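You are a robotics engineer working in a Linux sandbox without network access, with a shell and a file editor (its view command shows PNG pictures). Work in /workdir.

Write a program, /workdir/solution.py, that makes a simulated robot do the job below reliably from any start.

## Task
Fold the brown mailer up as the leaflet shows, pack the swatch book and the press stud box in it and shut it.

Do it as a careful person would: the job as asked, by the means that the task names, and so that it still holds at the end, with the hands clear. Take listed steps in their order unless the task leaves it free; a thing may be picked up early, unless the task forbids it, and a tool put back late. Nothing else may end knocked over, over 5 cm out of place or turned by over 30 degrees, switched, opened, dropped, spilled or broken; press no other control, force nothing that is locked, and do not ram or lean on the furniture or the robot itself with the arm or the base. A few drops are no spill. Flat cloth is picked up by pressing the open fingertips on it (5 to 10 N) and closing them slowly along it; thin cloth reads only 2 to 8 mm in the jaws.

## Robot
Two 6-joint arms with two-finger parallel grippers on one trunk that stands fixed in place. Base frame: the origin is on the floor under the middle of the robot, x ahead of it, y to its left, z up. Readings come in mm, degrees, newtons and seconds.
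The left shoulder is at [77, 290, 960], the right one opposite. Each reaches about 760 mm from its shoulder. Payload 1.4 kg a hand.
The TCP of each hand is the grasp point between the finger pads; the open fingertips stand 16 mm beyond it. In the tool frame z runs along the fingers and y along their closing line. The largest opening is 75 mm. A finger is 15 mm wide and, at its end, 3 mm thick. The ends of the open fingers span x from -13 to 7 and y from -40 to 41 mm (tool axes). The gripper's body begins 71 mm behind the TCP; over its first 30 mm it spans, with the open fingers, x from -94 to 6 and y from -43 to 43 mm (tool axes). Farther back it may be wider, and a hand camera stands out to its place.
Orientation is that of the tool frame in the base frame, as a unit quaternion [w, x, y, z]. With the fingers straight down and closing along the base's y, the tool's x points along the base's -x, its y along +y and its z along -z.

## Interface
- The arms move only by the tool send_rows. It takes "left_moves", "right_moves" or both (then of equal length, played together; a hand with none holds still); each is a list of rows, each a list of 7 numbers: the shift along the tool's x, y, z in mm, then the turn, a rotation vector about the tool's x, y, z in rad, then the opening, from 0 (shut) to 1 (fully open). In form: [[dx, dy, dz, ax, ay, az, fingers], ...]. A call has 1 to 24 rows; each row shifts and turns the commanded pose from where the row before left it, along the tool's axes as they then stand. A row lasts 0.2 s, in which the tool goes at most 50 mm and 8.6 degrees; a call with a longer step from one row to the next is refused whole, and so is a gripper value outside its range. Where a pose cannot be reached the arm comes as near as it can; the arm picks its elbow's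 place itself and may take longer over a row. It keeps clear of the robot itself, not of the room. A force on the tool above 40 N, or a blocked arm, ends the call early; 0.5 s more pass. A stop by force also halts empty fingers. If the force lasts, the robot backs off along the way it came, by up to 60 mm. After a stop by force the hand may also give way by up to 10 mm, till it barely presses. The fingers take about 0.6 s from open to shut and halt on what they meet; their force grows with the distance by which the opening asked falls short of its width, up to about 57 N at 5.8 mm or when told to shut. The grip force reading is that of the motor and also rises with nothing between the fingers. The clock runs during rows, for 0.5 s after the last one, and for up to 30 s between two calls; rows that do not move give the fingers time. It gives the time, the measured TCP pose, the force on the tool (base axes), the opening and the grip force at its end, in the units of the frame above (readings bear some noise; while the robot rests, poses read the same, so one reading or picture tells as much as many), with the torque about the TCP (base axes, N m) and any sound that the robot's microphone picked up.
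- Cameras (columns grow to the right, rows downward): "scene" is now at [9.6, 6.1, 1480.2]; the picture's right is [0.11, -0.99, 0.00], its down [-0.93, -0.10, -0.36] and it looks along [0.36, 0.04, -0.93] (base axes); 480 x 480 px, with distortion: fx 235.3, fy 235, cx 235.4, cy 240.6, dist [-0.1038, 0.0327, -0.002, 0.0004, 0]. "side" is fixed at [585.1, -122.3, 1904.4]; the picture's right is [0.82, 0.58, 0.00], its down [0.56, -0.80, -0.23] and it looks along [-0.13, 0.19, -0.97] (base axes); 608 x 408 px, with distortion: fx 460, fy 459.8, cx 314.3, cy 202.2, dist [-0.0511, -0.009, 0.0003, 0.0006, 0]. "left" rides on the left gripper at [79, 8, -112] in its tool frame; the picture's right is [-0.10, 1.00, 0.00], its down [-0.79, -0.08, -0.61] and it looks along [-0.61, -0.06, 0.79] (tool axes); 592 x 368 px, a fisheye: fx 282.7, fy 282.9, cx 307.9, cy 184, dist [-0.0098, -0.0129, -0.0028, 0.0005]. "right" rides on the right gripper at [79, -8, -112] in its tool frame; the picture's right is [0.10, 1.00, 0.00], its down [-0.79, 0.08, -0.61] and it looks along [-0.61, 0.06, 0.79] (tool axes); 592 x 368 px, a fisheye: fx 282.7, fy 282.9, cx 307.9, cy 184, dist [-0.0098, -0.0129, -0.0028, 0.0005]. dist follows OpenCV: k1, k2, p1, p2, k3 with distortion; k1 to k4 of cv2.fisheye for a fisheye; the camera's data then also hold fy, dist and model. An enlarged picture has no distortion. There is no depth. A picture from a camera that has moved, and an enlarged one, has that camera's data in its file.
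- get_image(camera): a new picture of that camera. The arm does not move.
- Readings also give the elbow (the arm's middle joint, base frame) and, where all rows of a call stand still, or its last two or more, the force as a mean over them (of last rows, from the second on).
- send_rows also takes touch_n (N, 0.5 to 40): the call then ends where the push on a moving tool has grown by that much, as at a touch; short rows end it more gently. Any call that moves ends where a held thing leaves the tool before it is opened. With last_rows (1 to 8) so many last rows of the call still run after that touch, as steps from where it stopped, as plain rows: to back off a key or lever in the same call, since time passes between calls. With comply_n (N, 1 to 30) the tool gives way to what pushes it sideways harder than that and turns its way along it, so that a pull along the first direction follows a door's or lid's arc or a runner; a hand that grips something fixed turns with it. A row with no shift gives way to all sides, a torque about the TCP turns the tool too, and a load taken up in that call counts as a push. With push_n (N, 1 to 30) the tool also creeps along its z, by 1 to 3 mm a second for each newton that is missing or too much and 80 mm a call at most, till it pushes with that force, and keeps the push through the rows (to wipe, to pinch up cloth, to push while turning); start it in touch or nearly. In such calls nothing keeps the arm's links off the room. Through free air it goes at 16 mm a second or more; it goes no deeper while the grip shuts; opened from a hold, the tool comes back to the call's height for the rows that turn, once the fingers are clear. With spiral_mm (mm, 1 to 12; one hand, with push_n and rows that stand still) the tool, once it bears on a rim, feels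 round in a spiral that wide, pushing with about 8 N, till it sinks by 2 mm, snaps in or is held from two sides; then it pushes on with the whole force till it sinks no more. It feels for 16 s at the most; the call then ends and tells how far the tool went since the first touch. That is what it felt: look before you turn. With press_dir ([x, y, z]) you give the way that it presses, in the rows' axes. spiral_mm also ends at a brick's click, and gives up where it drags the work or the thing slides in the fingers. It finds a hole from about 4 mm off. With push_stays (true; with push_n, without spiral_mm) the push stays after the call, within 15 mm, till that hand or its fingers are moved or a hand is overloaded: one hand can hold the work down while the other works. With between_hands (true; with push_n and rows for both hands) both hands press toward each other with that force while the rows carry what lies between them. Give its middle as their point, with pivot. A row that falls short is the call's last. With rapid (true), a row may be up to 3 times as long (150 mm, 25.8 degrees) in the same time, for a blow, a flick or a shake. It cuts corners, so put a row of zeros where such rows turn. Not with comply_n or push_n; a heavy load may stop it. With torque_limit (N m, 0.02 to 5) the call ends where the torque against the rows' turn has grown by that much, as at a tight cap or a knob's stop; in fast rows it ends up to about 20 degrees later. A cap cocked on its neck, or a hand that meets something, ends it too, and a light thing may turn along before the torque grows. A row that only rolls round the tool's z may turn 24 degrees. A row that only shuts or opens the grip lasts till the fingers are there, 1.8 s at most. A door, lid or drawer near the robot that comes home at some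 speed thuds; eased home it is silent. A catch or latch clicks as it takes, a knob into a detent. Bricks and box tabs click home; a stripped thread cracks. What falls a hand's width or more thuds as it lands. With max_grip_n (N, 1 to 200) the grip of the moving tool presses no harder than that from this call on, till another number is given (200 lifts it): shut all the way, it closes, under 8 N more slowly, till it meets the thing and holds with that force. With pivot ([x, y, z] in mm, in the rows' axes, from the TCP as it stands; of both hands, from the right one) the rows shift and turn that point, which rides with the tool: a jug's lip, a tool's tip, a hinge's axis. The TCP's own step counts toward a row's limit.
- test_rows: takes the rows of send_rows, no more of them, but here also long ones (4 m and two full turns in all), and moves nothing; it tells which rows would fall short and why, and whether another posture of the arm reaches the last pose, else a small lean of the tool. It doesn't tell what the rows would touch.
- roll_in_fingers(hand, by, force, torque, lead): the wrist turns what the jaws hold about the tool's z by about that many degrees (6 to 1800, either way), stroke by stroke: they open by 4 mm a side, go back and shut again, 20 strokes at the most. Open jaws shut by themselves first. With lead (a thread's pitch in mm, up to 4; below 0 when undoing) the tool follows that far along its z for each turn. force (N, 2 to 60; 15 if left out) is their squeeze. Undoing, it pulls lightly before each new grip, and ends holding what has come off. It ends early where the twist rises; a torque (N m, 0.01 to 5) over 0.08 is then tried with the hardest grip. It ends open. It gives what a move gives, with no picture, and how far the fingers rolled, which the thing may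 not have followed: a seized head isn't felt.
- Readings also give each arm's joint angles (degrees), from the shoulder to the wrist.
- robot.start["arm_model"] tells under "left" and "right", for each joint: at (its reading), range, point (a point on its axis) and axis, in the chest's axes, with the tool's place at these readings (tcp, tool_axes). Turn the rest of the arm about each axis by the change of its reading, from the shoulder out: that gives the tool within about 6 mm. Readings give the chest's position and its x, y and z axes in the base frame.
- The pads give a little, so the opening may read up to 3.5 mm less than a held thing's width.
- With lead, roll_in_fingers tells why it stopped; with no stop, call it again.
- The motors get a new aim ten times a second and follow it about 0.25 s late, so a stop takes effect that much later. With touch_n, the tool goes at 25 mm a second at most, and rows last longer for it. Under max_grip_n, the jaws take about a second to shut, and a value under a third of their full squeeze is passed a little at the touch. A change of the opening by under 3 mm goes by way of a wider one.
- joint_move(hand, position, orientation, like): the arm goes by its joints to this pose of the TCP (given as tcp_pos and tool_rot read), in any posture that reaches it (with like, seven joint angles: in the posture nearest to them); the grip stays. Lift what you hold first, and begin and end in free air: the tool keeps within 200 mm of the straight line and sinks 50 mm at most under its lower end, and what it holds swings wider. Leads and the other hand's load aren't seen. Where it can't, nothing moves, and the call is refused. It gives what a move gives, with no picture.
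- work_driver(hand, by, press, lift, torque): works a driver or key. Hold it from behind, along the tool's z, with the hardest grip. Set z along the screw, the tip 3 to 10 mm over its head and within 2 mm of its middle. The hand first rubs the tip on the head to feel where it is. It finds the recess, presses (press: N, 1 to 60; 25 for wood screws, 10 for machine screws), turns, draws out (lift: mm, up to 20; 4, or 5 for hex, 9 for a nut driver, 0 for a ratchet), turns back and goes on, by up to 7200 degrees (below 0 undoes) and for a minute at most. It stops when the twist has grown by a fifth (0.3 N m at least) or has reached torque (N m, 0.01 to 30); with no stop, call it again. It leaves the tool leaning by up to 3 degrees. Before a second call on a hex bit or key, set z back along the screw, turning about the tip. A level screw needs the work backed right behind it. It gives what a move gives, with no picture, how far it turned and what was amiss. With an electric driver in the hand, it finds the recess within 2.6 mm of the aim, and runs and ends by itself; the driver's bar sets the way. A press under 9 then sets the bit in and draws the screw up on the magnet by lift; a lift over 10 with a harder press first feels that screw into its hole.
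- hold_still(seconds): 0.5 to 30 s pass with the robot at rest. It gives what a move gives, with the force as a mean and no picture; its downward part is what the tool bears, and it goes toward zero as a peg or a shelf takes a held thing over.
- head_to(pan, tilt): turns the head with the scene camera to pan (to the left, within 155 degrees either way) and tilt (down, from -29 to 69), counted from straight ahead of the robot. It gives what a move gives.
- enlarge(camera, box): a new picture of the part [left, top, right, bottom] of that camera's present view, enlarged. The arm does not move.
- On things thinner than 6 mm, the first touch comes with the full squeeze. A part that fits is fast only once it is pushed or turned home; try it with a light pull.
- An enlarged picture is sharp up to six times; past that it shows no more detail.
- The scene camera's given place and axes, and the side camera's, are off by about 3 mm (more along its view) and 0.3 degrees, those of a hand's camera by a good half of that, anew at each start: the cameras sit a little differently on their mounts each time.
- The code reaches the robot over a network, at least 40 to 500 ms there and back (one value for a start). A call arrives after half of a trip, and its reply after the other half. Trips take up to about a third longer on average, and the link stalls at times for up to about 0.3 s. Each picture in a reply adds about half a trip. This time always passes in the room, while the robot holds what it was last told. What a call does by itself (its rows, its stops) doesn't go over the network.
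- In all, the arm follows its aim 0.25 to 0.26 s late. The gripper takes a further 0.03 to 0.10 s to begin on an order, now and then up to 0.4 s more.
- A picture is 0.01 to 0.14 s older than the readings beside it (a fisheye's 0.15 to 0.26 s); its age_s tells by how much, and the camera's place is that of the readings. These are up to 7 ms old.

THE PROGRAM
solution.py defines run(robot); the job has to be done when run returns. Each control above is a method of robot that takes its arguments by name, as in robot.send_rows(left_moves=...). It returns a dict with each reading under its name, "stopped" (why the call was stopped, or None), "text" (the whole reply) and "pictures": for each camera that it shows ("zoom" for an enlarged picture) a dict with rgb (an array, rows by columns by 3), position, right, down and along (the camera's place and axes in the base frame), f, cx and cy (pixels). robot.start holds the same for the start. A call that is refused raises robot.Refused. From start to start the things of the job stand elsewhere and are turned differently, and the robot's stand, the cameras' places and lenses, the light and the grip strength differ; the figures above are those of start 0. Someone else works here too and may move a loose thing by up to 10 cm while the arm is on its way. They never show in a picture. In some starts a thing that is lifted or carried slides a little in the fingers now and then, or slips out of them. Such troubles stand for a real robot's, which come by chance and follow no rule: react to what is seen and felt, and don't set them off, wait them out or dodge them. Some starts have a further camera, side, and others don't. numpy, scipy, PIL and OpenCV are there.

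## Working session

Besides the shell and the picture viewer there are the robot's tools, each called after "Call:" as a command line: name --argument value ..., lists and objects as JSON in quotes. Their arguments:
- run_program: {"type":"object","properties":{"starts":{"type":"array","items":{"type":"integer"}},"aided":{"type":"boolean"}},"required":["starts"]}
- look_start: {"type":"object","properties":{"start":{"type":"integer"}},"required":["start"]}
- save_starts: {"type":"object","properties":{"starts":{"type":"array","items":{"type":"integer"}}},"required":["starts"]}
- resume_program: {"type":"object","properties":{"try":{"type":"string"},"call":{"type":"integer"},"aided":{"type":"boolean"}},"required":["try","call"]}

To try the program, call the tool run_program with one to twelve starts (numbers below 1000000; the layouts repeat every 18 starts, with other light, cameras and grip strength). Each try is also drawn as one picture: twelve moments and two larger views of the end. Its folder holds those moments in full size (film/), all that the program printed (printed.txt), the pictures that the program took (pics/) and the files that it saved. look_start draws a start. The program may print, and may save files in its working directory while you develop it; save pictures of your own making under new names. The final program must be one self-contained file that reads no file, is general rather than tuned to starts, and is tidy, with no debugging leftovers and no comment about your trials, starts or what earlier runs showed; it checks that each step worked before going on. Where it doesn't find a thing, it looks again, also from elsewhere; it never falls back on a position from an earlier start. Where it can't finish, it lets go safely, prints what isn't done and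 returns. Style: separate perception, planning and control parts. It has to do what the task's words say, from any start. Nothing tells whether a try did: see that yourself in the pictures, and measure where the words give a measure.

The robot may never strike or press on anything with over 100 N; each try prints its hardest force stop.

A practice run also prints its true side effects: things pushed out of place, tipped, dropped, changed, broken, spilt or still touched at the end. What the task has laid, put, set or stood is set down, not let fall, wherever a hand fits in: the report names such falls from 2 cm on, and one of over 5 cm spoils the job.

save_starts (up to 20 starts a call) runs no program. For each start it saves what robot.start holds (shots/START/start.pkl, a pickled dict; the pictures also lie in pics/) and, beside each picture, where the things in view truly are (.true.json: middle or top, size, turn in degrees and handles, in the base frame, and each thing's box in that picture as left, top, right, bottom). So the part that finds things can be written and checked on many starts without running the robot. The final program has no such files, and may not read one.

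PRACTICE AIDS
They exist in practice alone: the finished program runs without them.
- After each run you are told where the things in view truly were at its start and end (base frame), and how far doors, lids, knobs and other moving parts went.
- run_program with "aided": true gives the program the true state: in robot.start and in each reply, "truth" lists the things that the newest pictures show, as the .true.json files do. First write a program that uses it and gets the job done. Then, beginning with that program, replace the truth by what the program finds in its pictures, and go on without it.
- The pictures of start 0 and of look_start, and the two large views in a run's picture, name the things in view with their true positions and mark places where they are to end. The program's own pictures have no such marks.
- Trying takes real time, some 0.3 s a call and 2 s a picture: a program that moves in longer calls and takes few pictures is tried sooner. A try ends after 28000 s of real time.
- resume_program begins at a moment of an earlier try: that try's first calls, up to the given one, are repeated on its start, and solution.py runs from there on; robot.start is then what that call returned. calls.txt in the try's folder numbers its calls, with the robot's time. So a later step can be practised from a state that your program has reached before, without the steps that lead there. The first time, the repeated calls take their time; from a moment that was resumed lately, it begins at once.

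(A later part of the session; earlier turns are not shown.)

View /workdir/pics/m.png

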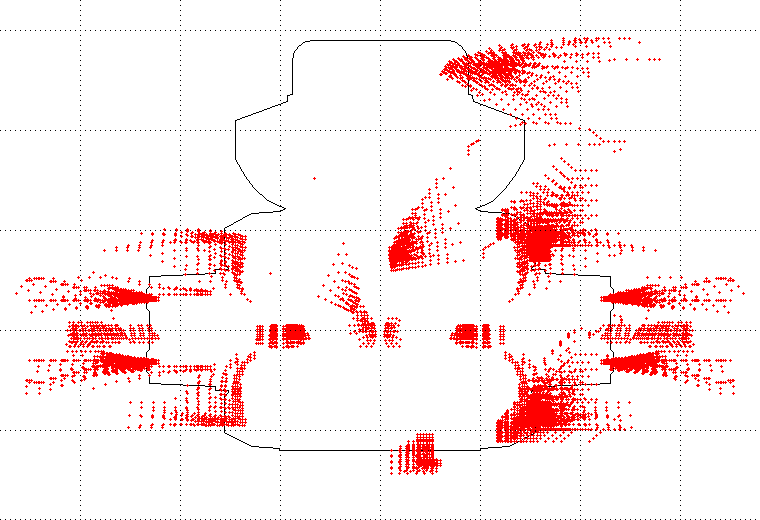

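```bash
cd /workdir && wc -l src/*.py && cat src/a_model.py src/b_see.py
```

```text
  383 src/a_model.py
  200 src/b_see.py
  134 src/c_track.py
  232 src/d_ctl.py
   27 src/dev.py
   58 src/kin.py
   39 src/lib0.py
   38 src/vis0.py
   90 src/x_ch.py
   49 src/x_lid.py
   32 src/y_exp.py
   67 src/z_dev.py
 1349 total
"""Folds a roll-end mailer with two arms, packs two things in it and shuts it.

Units are mm, degrees and newtons.  The mailer's own frame has its origin on
the table under the middle of the floor panel, X toward the lid, Y to the left
and Z up.
"""
import re
from types import SimpleNamespace

import cv2
import numpy as np
from scipy.optimize import least_squares, minimize
from scipy.spatial import ConvexHull
from scipy.spatial.transform import Rotation


class Failure(Exception):
    """A step of the job could not be done."""


# =============================================================================
# Models: geometry, the arms and the mailer
# =============================================================================

EX, EY, EZ = np.eye(3)
SIDE = {"left": 1, "right": -1}
TABLE_Z = 740.0


def vec(*values):
    return np.array(values, float)


def unit(v):
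    return v / (np.linalg.norm(v, axis=-1, keepdims=True) + 1e-12)


def cos(angle):
    return np.cos(np.radians(angle))


def sin(angle):
    return np.sin(np.radians(angle))


def atan2(y, x):
    return np.degrees(np.arctan2(y, x))


def wrap(angle, period=360.0):
    return (angle + period / 2) % period - period / 2


def rx(angle):
    c, s = cos(angle), sin(angle)
    return np.array([[1, 0, 0], [0, c, -s], [0, s, c]])


def ry(angle):
    c, s = cos(angle), sin(angle)
    return np.array([[c, 0, s], [0, 1, 0], [-s, 0, c]])


def rz(angle):
    c, s = cos(angle), sin(angle)
    return np.array([[c, -s, 0], [s, c, 0], [0, 0, 1]])


def from_rotvec(v):
    return cv2.Rodrigues(np.radians(np.asarray(v, float)))[0]


def to_rotvec(R):
    return np.degrees(Rotation.from_matrix(R).as_rotvec())


class Pose:
    """A rigid placement: `a @ b` chains two, `a(points)` maps points."""

    def __init__(self, p=(0, 0, 0), R=None):
        self.p = np.asarray(p, float)
        self.R = np.eye(3) if R is None else R

    def __matmul__(self, other):
        return Pose(self(other.p), self.R @ other.R)

    def __call__(self, points):
        return np.asarray(points, float) @ self.R.T + self.p

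    def inv(self):
        return Pose(-self.R.T @ self.p, self.R.T)

    def nudged(self, x):
        """Shifted by x[:3] and turned on the spot by x[3:], in outer axes."""
        return Pose(self.p + x[:3], from_rotvec(x[3:6]) @ self.R)

    def minus(self, other):
        return np.r_[self.p - other.p, to_rotvec(self.R @ other.R.T)]

    def shifted(self, by):
        return Pose(self.p + by, self.R)

    @property
    def heading(self):
        return atan2(self.R[1, 0], self.R[0, 0])


def on_table(x, y, heading):
    return Pose((x, y, TABLE_Z), rz(heading))


def turn_about(point, R):
    point = np.asarray(point, float)
    return Pose(point - R @ point, R)


# ---- arms -------------------------------------------------------------------

JOINT_LOW = vec(-148, -88, 2, -88, 2, -118)
JOINT_HIGH = vec(173, 118, 175, 88, 178, 118)
UPPER_ARM, FOREARM, WRIST = 264.0, vec(-60, 0, 245), 74.0
WRIST_TO_TCP = vec(44, 0, 166.3)
TIP = vec(0, 0, 16)
FULL_OPENING = 75.0
SERVO_GIVE = np.degrees(1 / vec(80, 80, 80, 10, 10, 10))   # degrees per N m, seen in the readings
LINK_GIVE = vec(0.05, 0.05, 0.07, 0.65, 0.6, 0.5)          # degrees per N m, not seen in them


def arm_base(hand):
    return vec(60, 300 * SIDE[hand], 960)


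def arm_chain(hand, q):
    """Points on the six joint axes, the axes, and the tool's pose."""
    s = SIDE[hand]
    R1 = rz(-s * q[0])
    R2 = R1 @ ry(q[1])
    R3 = R2 @ ry(q[2])
    R4 = R3 @ ry(q[3])
    R6 = R4 @ rx(-s * (q[4] - 90)) @ rz(-s * q[5])
    points = np.cumsum([arm_base(hand), 20 * R1[:, 0], UPPER_ARM * R2[:, 2], R3 @ FOREARM,
                        WRIST * R4[:, 2], np.zeros(3)], axis=0)
    axes = np.array([-s * EZ, R1[:, 1], R1[:, 1], R1[:, 1], -s * R4[:, 0], -s * R6[:, 2]])
    return points, axes, Pose(points[5] + R6 @ WRIST_TO_TCP, R6)


def forward(hand, q):
    return arm_chain(hand, q)[2]


def inverse(hand, pose):
    """Joint angles for a tool pose, and how far inside the arm's limits it lies."""
    s = SIDE[hand]
    w = pose.p - pose.R @ WRIST_TO_TCP - arm_base(hand)
    azimuth = atan2(w[1], w[0])
    M = rz(-azimuth) @ pose.R
    swing = np.degrees(np.arcsin(np.clip(-M[1, 2], -1, 1)))
    pitch = atan2(M[0, 2], M[2, 2]) % 360
    roll = atan2(M[1, 0], M[1, 1])
    r = np.hypot(w[0], w[1]) - 20 - WRIST * sin(pitch)
    z = w[2] - WRIST * cos(pitch)
    fore = np.linalg.norm(FOREARM)
    bend = np.degrees(np.arccos(np.clip((r * r + z * z - UPPER_ARM ** 2 - fore ** 2) / (2 * UPPER_ARM * fore), -1, 1)))
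    shoulder = atan2(r, z) - atan2(fore * sin(bend), UPPER_ARM + fore * cos(bend))
    elbow = bend + atan2(-FOREARM[0], FOREARM[2])
    q = vec(-s * azimuth, shoulder, elbow, pitch - shoulder - elbow, 90 - s * swing, -s * roll)
    return q, min((q - JOINT_LOW).min(), (JOINT_HIGH - q).min(), (UPPER_ARM + fore - np.hypot(r, z)) / 2)


def weight_torques(hand, q):
    points, axes, tool = arm_chain(hand, q)
    centres = np.array([(points[1] + points[2]) / 2, (points[2] + points[3]) / 2, points[4], points[5],
                        tool((-40, 0, -90))])
    weights = -9.81 * vec(1.47, 0.98, 0.47, 0.4, 0.6)
    levers = np.array([(weights[max(j - 1, 0):, None] * (centres[max(j - 1, 0):] - points[j])).sum(0)
                       for j in range(6)])
    return (axes[:, 0] * levers[:, 1] - axes[:, 1] * levers[:, 0]) / 1000


def push_torques(hand, q, force, at=TIP):
    points, axes, tool = arm_chain(hand, q)
    return np.cross(axes, tool(at) - points) @ force / 1000


class ArmErrors:
    """Maps joint readings to the true poses of the tool and of its camera.

    The parameters are the joints' zero offsets, the error of the arm's
    mounting and the error of the camera's mounting.
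    """

    EXPECTED = np.r_[np.zeros(6), 0, 0, 5, 0, -0.9, 0, np.zeros(6)]
    SPREAD = np.r_[1, 1, 1, 3, 3, 3, 8, 8, 8, 0.4, 0.4, 1, 1.8, 1.8, 1.8, 0.2, 0.2, 0.2]
    WORK_CENTRE = vec(400, 0, 800)

    def __init__(self, hand, params=None):
        self.hand = hand
        self.params = self.EXPECTED if params is None else params
        self.stand = turn_about(self.WORK_CENTRE, from_rotvec(self.params[9:12])).shifted(self.params[6:9])
        s = SIDE[hand]
        self.camera = Pose((79, 7.8 * s, -112.2), rz(5.6 * s) @ ry(-37.7) @ rz(90)).nudged(self.params[12:])

    def tool(self, q, slack=0.0, force=None):
        """`slack` is the way the first joint last turned; `force` is what the tool exerts."""
        torque = weight_torques(self.hand, q)
        if force is not None:
            torque = torque - push_torques(self.hand, q, force)
        play = vec(0, 0.02, 0.02, 0.08, 0.08, 0) * np.tanh(torque / 0.05)
        play[0] = -0.14 * slack
        return self.stand @ forward(self.hand, q + self.params[:6] + LINK_GIVE * torque + play)

    def joints(self, pose, force=None):
        """Joint readings that put the tool at a true pose, and their margin to the limits."""
        q, margin = inverse(self.hand, self.stand.inv() @ pose)
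        torque = weight_torques(self.hand, q)
        if force is not None:
            torque = torque - push_torques(self.hand, q, force)
        play = vec(0, 0.02, 0.02, 0.08, 0.08, 0) * np.tanh(torque / 0.05)
        q = q - self.params[:6] - LINK_GIVE * torque - play
        return q, min(margin + 2, (q - JOINT_LOW).min(), (JOINT_HIGH - q).min())


def tool_axes(yaw, lean=0.0, toward=0.0):
    """Fingers down with their sloping edge facing `yaw`, then pointed `lean` degrees toward `toward`."""
    return rz(toward) @ ry(-lean) @ rz(yaw - toward) @ np.diag([-1.0, 1.0, -1.0])


def tool_at(point, R, at=TIP):
    """The tool pose that has its own point `at` on `point`."""
    return Pose(np.asarray(point, float) - R @ at, R)


# ---- mailer -----------------------------------------------------------------

CARD = 2.9
HALF_OUTLINE = [
    (-120.3, 0), (-120.3, 11.5), (-120.3, 100.3), (-118.3, 100.5), (-116.5, 129), (-102, 155.2), (-66, 155.2),
    (-62, 151.5), (-60.5, 152), (-60.5, 164.5), (-56.7, 165), (-53.5, 230.7), (-44, 230.7), (-41, 233.4),
    (-22, 233.4), (-19, 230.7), (19, 230.7), (22, 233.4), (41, 233.4), (44, 230.7), (53.5, 230.7), (56.7, 165),
    (60.5, 164.5), (60.5, 152), (62, 151.5), (66, 155.2), (102, 155.2), (116.5, 129), (118.3, 100.5), (121.5, 95),
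    (124.5, 103), (130, 113), (142, 125.5), (154, 134.5), (171, 144.7), (209.5, 144.7), (228.5, 93), (234.5, 92.5),
    (235.5, 88), (268, 88), (276.5, 86.3), (283.5, 81.5), (288.3, 74.5), (290, 66), (290, 0)]
OUTLINE = np.array(HALF_OUTLINE + [(x, -y) for x, y in HALF_OUTLINE[-2:0:-1]], float)
SLOT = vec((19, 94.5), (44, 94.5), (44, 99), (19, 99))


def make_panels():
    """Each panel's parent, a point on its crease, the crease's axis, and its outline in the flat blank."""
    def both_halves(half):
        return np.array(half + [(x, -y) for x, y in half[::-1]], float)

    panels = {
        "floor": (None, None, None, both_halves([(-59, 103.3), (59, 103.3)])),
        "front": ("floor", (-59, 0), EY, both_halves([(-59, 100.3), (-120.3, 100.3), (-120.3, 11.5), (-111, 4)])),
        "back": ("floor", (59, 0), -EY, both_halves([(59, 100.3), (120, 100.3)])),
        "lid": ("back", (120, 0), -EY, both_halves([(120, 92.5), (234.3, 92.5)])),
        "tuck": ("lid", (234.3, 0), -EY, both_halves([(234.3, 88), (268, 88), (283.5, 81.5), (290, 66)]))}
    ear = np.array([(62, 100), (118.3, 100), (116.5, 129), (102, 155.2), (66, 155.2), (62, 151.5)])
    wing = np.array([(121.5, 91.6), (124.5, 103), (130, 113), (142, 125.5), (154, 134.5), (171, 144.7),
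                     (209.5, 144.7), (228.5, 91.6)])
    for hand, s in SIDE.items():
        def strip(near, near_x, far, far_x):
            return vec((-near_x, near), (near_x, near), (far_x, far), (-far_x, far)) * (1, s)

        panels[f"{hand} front ear"] = ("front", (0, 100 * s), s * EX, ear * (-1, s))
        panels[f"{hand} back ear"] = ("back", (0, 100 * s), s * EX, ear * (1, s))
        panels[f"{hand} wing"] = ("lid", (0, 91.6 * s), s * EX, wing * (1, s))
        panels[f"{hand} outer"] = ("floor", (0, 103.3 * s), s * EX, strip(103.3, 60.5, 164.3, 60.5))
        panels[f"{hand} top"] = (f"{hand} outer", (0, 164.3 * s), s * EX, strip(164.3, 56.7, 171, 56.5))
        panels[f"{hand} inner"] = (f"{hand} top", (0, 171 * s), s * EX, strip(171, 56.5, 230.7, 53.5))
    return panels


PANELS = make_panels()


def crease(name, angle):
    """The motion of a panel that folds by `angle` about its own crease."""
    _, point, axis, _ = PANELS[name]
    return turn_about((*point, CARD / 2), from_rotvec(axis * angle))


def folded(name, angles):
    """Maps points of a panel from the flat blank to where these fold angles put them."""
    if name == "floor":
        return Pose()
    return folded(PANELS[name][0], angles) @ crease(name, angles.get(name, 0))


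def edge_samples(polygon, step=6.0):
    """Points along a flat polygon's longer edges, and the outward normals there."""
    polygon = np.asarray(polygon, float)
    following = np.roll(polygon, -1, axis=0)
    winding = np.sign((polygon[:, 0] * following[:, 1] - polygon[:, 1] * following[:, 0]).sum())
    points, normals = [], []
    for a, b in zip(polygon, following):
        length = np.linalg.norm(b - a)
        if length < 8:
            continue
        along = (b - a) / length
        count = max(1, int((length - 4) / step))
        for distance in 2 + (np.arange(count) + 0.5) * (length - 4) / count:
            points.append([*(a + along * distance), 0])
            normals.append([winding * along[1], -winding * along[0], 0])
    return np.array(points), np.array(normals)

def solid(points):
    """The planes of the convex body round the points, padded to a fixed count."""
    planes = np.unique(ConvexHull(points).equations.round(4), axis=0)
    return np.resize(planes, (12, 4))


def placed_solid(planes, pose):
    normals = planes[:, :3] @ pose.R.T
    return np.c_[normals, planes[:, 3] - normals @ pose.p]


def block(low, high):
    return np.array([(x, y, z) for x in (low[0], high[0]) for y in (low[1], high[1]) for z in (low[2], high[2])], float)


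def hand_solids(hand, pose, opening, margin=6.0):
    """Generous convex bodies round the fingers, the gripper, its camera, the wrist and the forearm."""
    m, half = margin, opening / 2
    parts = [[(x, k * y, z) for z, back, thick in ((16 + m, -7, 3), (-75, -100, 28))
              for x in (back - m, 7 + m) for y in (half - m, half + thick + m)] for k in (1, -1)]
    parts += [block((-100 - m, -50 - m, -105 - m), (10 + m, 50 + m, -60)), block((-85, -42, -205), (5, 42, -100)),
              block((0, -16, -135), (68, 16, -103))]
    solids = [placed_solid(solid(np.array(part, float)), pose) for part in parts]
    joints, axes, _ = arm_chain(hand, inverse(hand, pose)[0])
    for a, b in ((joints[4], joints[4] + 100 * SIDE[hand] * axes[4]), (joints[4], joints[3]), (joints[3], joints[2])):
        along = Rotation.align_vectors([b - a, axes[3]], [EZ, EY], [np.inf, 1])[0].as_matrix()
        solids.append(placed_solid(solid(block((-42, -46, -25), (42, 46, np.linalg.norm(b - a) + 15))), Pose(a, along)))
    return solids + [placed_solid(solid(block((62, -30, -142), (104, 30, -98))), pose)]


def family(name):
    """A panel and all that hangs on it."""
    return [name] + [member for child in PANELS if PANELS[child][0] == name for member in family(child)]


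def panel_edges(name):
    """Points on a panel's edges, on both its faces, their tangents, and the crease each lies on ('' if cut)."""
    points, normals = edge_samples(PANELS[name][3], 3.5 if "ear" in name else 6.0)
    if name == "floor":
        slots = [edge_samples(SLOT * (x, y), 4.0) for x in (1, -1) for y in (1, -1)]
        points, normals = (np.vstack(part) for part in zip((points, normals), *slots))
    creases = np.full(len(points), "", object)
    for other, (parent, _, _, outline) in PANELS.items():
        if parent == name or other == PANELS[name][0]:
            joined = [cv2.pointPolygonTest(outline.astype(np.float32), tuple(p[:2]), False) > 0 for p in points + normals]
            creases[joined] = other if parent == name else name
    return np.r_[points, points + CARD * EZ], np.tile(np.cross(EZ, normals), (2, 1)), np.tile(creases, 2)


PANEL_EDGES = {name: panel_edges(name) for name in PANELS}
PANEL_SOLIDS = {name: solid([(x, y, z) for x, y in outline for z in (0, CARD)]) + (0, 0, 0, 0.15)
                for name, (_, _, _, outline) in PANELS.items()}


class Mailer:
    """Where the mailer lies and how far each of its creases is folded."""

    def __init__(self, pose, angles=None):
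        self.pose = pose
        self.angles = {name: 0.0 for name in PANELS} | (angles or {})

    def __getitem__(self, name):
        return self.angles[name]

    def changed(self, angles=None, pose=None):
        return Mailer(pose or self.pose, self.angles | (angles or {}))

    def panel(self, name):
        return self.pose @ folded(name, self.angles)

    def solids(self):
        return [placed_solid(PANEL_SOLIDS[name], self.panel(name)) for name in PANELS]

    def corners(self, names=PANELS):
        return np.vstack([self.panel(name)(np.pad(PANELS[name][3], ((0, 0), (0, 1)))) for name in names])



# =============================================================================
# Perception
# =============================================================================

class View:
    """A picture with its camera's model and pose."""

    def __init__(self, picture, pose=None):
        self.data = picture
        self.rgb = np.asarray(picture["rgb"], np.float32)
        if pose is None:
            axes = np.column_stack([picture["right"], picture["down"], picture["along"]])
            pose = Pose(picture["position"], Rotation.from_matrix(axes).as_matrix())
        self.pose = pose

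    def project(self, points, pose=None):
        local = (pose or self.pose).inv()(points)
        x, y, z = local[..., 0], local[..., 1], local[..., 2]
        data = self.data
        if data.get("model") == "fisheye":
            r = np.hypot(x, y) + 1e-9
            t = np.minimum(np.arctan2(r, z), 1.5)
            k, t2 = data["dist"], t * t
            gain = t * (1 + t2 * (k[0] + t2 * (k[1] + t2 * (k[2] + t2 * k[3])))) / r
            x, y = x * gain, y * gain
        else:
            z = np.maximum(z, 1.0)
            x, y = x / z, y / z
            if data.get("dist") is not None:
                k1, k2, p1, p2, k3 = data["dist"]
                r2 = x * x + y * y
                gain = 1 + r2 * (k1 + r2 * (k2 + r2 * k3))
                x, y = (x * gain + 2 * p1 * x * y + p2 * (r2 + 2 * x * x),
                        y * gain + p1 * (r2 + 2 * y * y) + 2 * p2 * x * y)
        return np.stack([x * data["f"] + data["cx"], y * data.get("fy", data["f"]) + data["cy"]], -1)

    def shows(self, pixels, border=3):
        rows, columns = self.rgb.shape[:2]
        return np.all((pixels >= border) & (pixels <= (columns - 1 - border, rows - 1 - border)), axis=-1)


def sample(image, pixels):
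    pixels = pixels.astype(np.float32)
    return cv2.remap(image, pixels[..., 0], pixels[..., 1], cv2.INTER_LINEAR, borderMode=cv2.BORDER_REPLICATE)


def warmth(rgb):
    """High on brown card, near zero on grey, below zero on blue; shadows change it little."""
    return (rgb[..., 0] - rgb[..., 2]) / (rgb.mean(-1) + 12)


def redness(rgb):
    """Near zero on card and on grey, high on red-brown."""
    return (rgb[..., 0] - 2 * rgb[..., 1] + rgb[..., 2]) / (rgb.mean(-1) + 12)


def image_normals(view, points, normals, tangents, pose=None):
    """Pixels of edge points, and the unit directions across the edges in the picture."""
    pixels = view.project(points, pose)
    along = view.project(points + tangents, pose) - pixels
    across = unit(np.stack([along[:, 1], -along[:, 0]], 1))
    outward = ((view.project(points + normals, pose) - pixels) * across).sum(1)
    return pixels, across * np.where(outward < 0, -1, 1)[:, None]


def card_edge_offsets(view, pixels, across, reach):
    """How far along `across` the card gives way to the table, and where that was found at all."""
    light = view.rgb.mean(-1)
    steps = np.arange(-reach - 3, reach + 3.01, 0.25)
    lines = pixels[:, None] + steps[None, :, None] * across[:, None]
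    warm = sample(cv2.GaussianBlur(warmth(view.rgb), (0, 0), 0.7), lines)
    lit = sample(light, lines)
    plausible = (lit[:, :-24] > 35) & (lit[:, 24:] > 0.45 * lit[:, :-24]) & (warm[:, :-24] - warm[:, 24:] > 0.22)
    score = np.where(plausible, warm[:, 6:-18] - warm[:, 18:-6], 0)
    best = score.argmax(1)
    found = (score.max(1) > 0.13) & (best > 0) & (best < score.shape[1] - 1) & view.shows(pixels)
    rough = steps[best + 12]
    fine = rough[:, None] + np.arange(-3, 3.01, 0.5)
    colours = sample(view.rgb, pixels[:, None] + fine[..., None] * across[:, None])
    card, ground = colours[:, :2].mean(1), colours[:, -2:].mean(1)
    only_card = card - ground * ((card * ground).sum(1) / ((ground * ground).sum(1) + 1))[:, None]
    share = (colours * only_card[:, None]).sum(2) / ((card * only_card).sum(1) + 1e-3)[:, None]
    return rough + np.clip((share[:, 2:-2].mean(1) - 0.5) * 4.5, -1, 1), found


def robust_step(jacobian, offsets, prior, x, reach):
    """One outlier-proof Gauss-Newton step toward measured edge offsets."""
    step = np.zeros(len(x))
    for i in range(8):
        left = offsets - jacobian @ step
        weight = 1 / (1 + (left / max(0.5, reach * 0.7 ** i / 2)) ** 2) ** 2
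        information = jacobian.T @ (jacobian * weight[:, None])
        step = np.linalg.solve(information + prior, jacobian.T @ (weight * offsets) - prior @ x)
    return step, information, int((np.abs(offsets - jacobian @ step) < 0.8).sum())


def fit_blank(view, blank, spread, reaches):
    """Fits the flat blank's outline to a view.

    Returns the blank's pose, the information on its six nudges, and the count of edge points that agree.
    """
    flat, flat_normals = edge_samples(OUTLINE)
    faces_camera = ((blank.inv()(view.pose.p) - flat) * flat_normals).sum(1) > 0
    flat[:, 2] = np.where(faces_camera, 0.5, CARD)
    x = np.zeros(6)
    for reach in reaches:
        pose = blank.nudged(x)
        normals = flat_normals @ pose.R.T
        pixels, across = image_normals(view, pose(flat), normals, np.cross(EZ, normals))
        offsets, found = card_edge_offsets(view, pixels, across, reach)
        jacobian = np.stack([((view.project(blank.nudged(x + 0.01 * e)(flat)) - pixels) * across).sum(1) / 0.01
                             for e in np.eye(6)], 1)
        prior = np.diag(1 / np.square(spread)) * (reach / 3) ** 2 * (2 if reach > 10 else 0.1)
        step, information, agreeing = robust_step(jacobian[found], offsets[found], prior, x, reach)
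        x = x + step
    return blank.nudged(x), information, agreeing


def top_view(view, xs, ys, z):
    """The picture laid out on a level plane, rows along x and columns along y, and what of it is in view."""
    grid = np.stack(np.meshgrid(xs, ys, [z], indexing="ij"), -1)[:, :, 0]
    pixels = view.project(grid)
    return sample(view.rgb, pixels), view.shows(pixels)


def search_blank(view, cell=5.0):
    """The rough pose of the flat blank anywhere on the table, and how well it matches (1 is perfect)."""
    xs, ys = np.arange(-160, 1000, cell), np.arange(-760, 760, cell)
    rgb, shown = top_view(view, xs, ys, TABLE_Z)
    warm = warmth(rgb)
    middle = warm[np.ix_((xs > 280) & (xs < 720), np.abs(ys) < 400)]
    grey, brown = np.percentile(middle, (25, 93))
    card = np.clip((warm - grey) / max(brown - grey, 0.25), 0, 1) * (redness(rgb) < 0.22) * shown
    half = int(330 / cell)
    best = (-1, None)
    for heading in range(-180, 180, 4):
        corners = OUTLINE @ rz(heading)[:2, :2].T / cell + half
        inside = cv2.fillPoly(np.zeros((2 * half + 1,) * 2, np.float32), [np.int32(corners[:, ::-1] * 16)], 1, shift=4)
        rim = cv2.dilate(inside, np.ones((9, 9))) - inside
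        score = cv2.matchTemplate(card.astype(np.float32), inside / inside.sum() - rim / rim.sum(), cv2.TM_CCORR)
        row, column = np.unravel_index(score.argmax(), score.shape)
        if score[row, column] > best[0]:
            best = (score[row, column], on_table(xs[row + half], ys[column + half], heading))
    return best[1], best[0]


def fingertip_pixel(view, near):
    """The end of a dark fingertip against a plain bright ground, or None."""
    u0, v0 = np.round(near).astype(int) - (22, 18)
    patch = cv2.resize(view.rgb[v0:v0 + 36, u0:u0 + 44].mean(-1), None, fx=4, fy=4, interpolation=cv2.INTER_CUBIC)
    dark, bright = np.percentile(patch[-24:], 8), np.median(patch[:60])
    if bright < 1.8 * dark or np.percentile(patch[:20], 3) < 0.7 * bright:
        return None
    labels = cv2.connectedComponents((patch < (dark + bright) / 2).astype(np.uint8))[1]
    v, u = np.nonzero(labels == np.bincount(labels[-1], minlength=2)[1:].argmax() + 1)
    if not len(v):
        return None
    return vec(u0 + (u[v < v.min() + 12].mean() + 0.5) / 4 - 0.5, v0 + v.min() / 4 - 0.5)


def fit_arm_errors(hand, shots, blank):
    """Calibrates an arm from (joint readings, slack, picture) shots of the flat blank, fingers shut.

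    Returns the errors and the count of shots that agree with them.
    """
    errors = ArmErrors(hand)
    corner = vec(6.2, 0, 16)
    tips = [fingertip_pixel(view, view.project(corner))
            for view in (View(picture, errors.camera) for _, _, picture in shots)]
    tips = [tip for tip in tips if tip is not None]
    lens = View(shots[0][2])
    wobble = np.diag(np.square([0.5, 0.5, 0.4, 0.12, 0.12, 0.12]))
    sightings = {}

    def misfit(guess, i):
        in_camera, whiten = sightings[i]
        return whiten @ (guess.tool(*shots[i][:2]) @ guess.camera @ in_camera).minus(blank)

    def residuals(params):
        guess = ArmErrors(hand, params)
        parts = [(params - guess.EXPECTED) / guess.SPREAD] + [misfit(guess, i) for i in sightings]
        if tips:
            parts.append((lens.project(corner, guess.camera) - np.median(tips, axis=0)) / 0.4)
        return np.concatenate(parts)

    for again in (False, True):
        for i, (q, slack, picture) in enumerate(shots):
            view = View(picture, errors.tool(q, slack) @ errors.camera)
            reaches = (8, 5, 3, 3) if again else (40, 30, 20, 12, 8, 5, 3, 3)
            seen, information, agreeing = fit_blank(view, blank, (25, 25, 15, 4, 4, 4), reaches)
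            sightings.pop(i, None)
            if agreeing > 80:
                doubt = np.linalg.inv(information / 0.4 ** 2 + 1e-3 * np.eye(6)) + wobble
                sightings[i] = (view.pose.inv() @ seen, np.linalg.cholesky(np.linalg.inv(doubt)).T)
            if i == len(shots) - 1 or (not again and len(sightings) <= 2):
                errors = ArmErrors(hand, least_squares(residuals, errors.params, loss="soft_l1", f_scale=2.5,
                                                       x_scale=errors.SPREAD, ftol=1e-4).x)
    return errors, sum(np.linalg.norm(misfit(errors, i)) < 8 for i in sightings)
```

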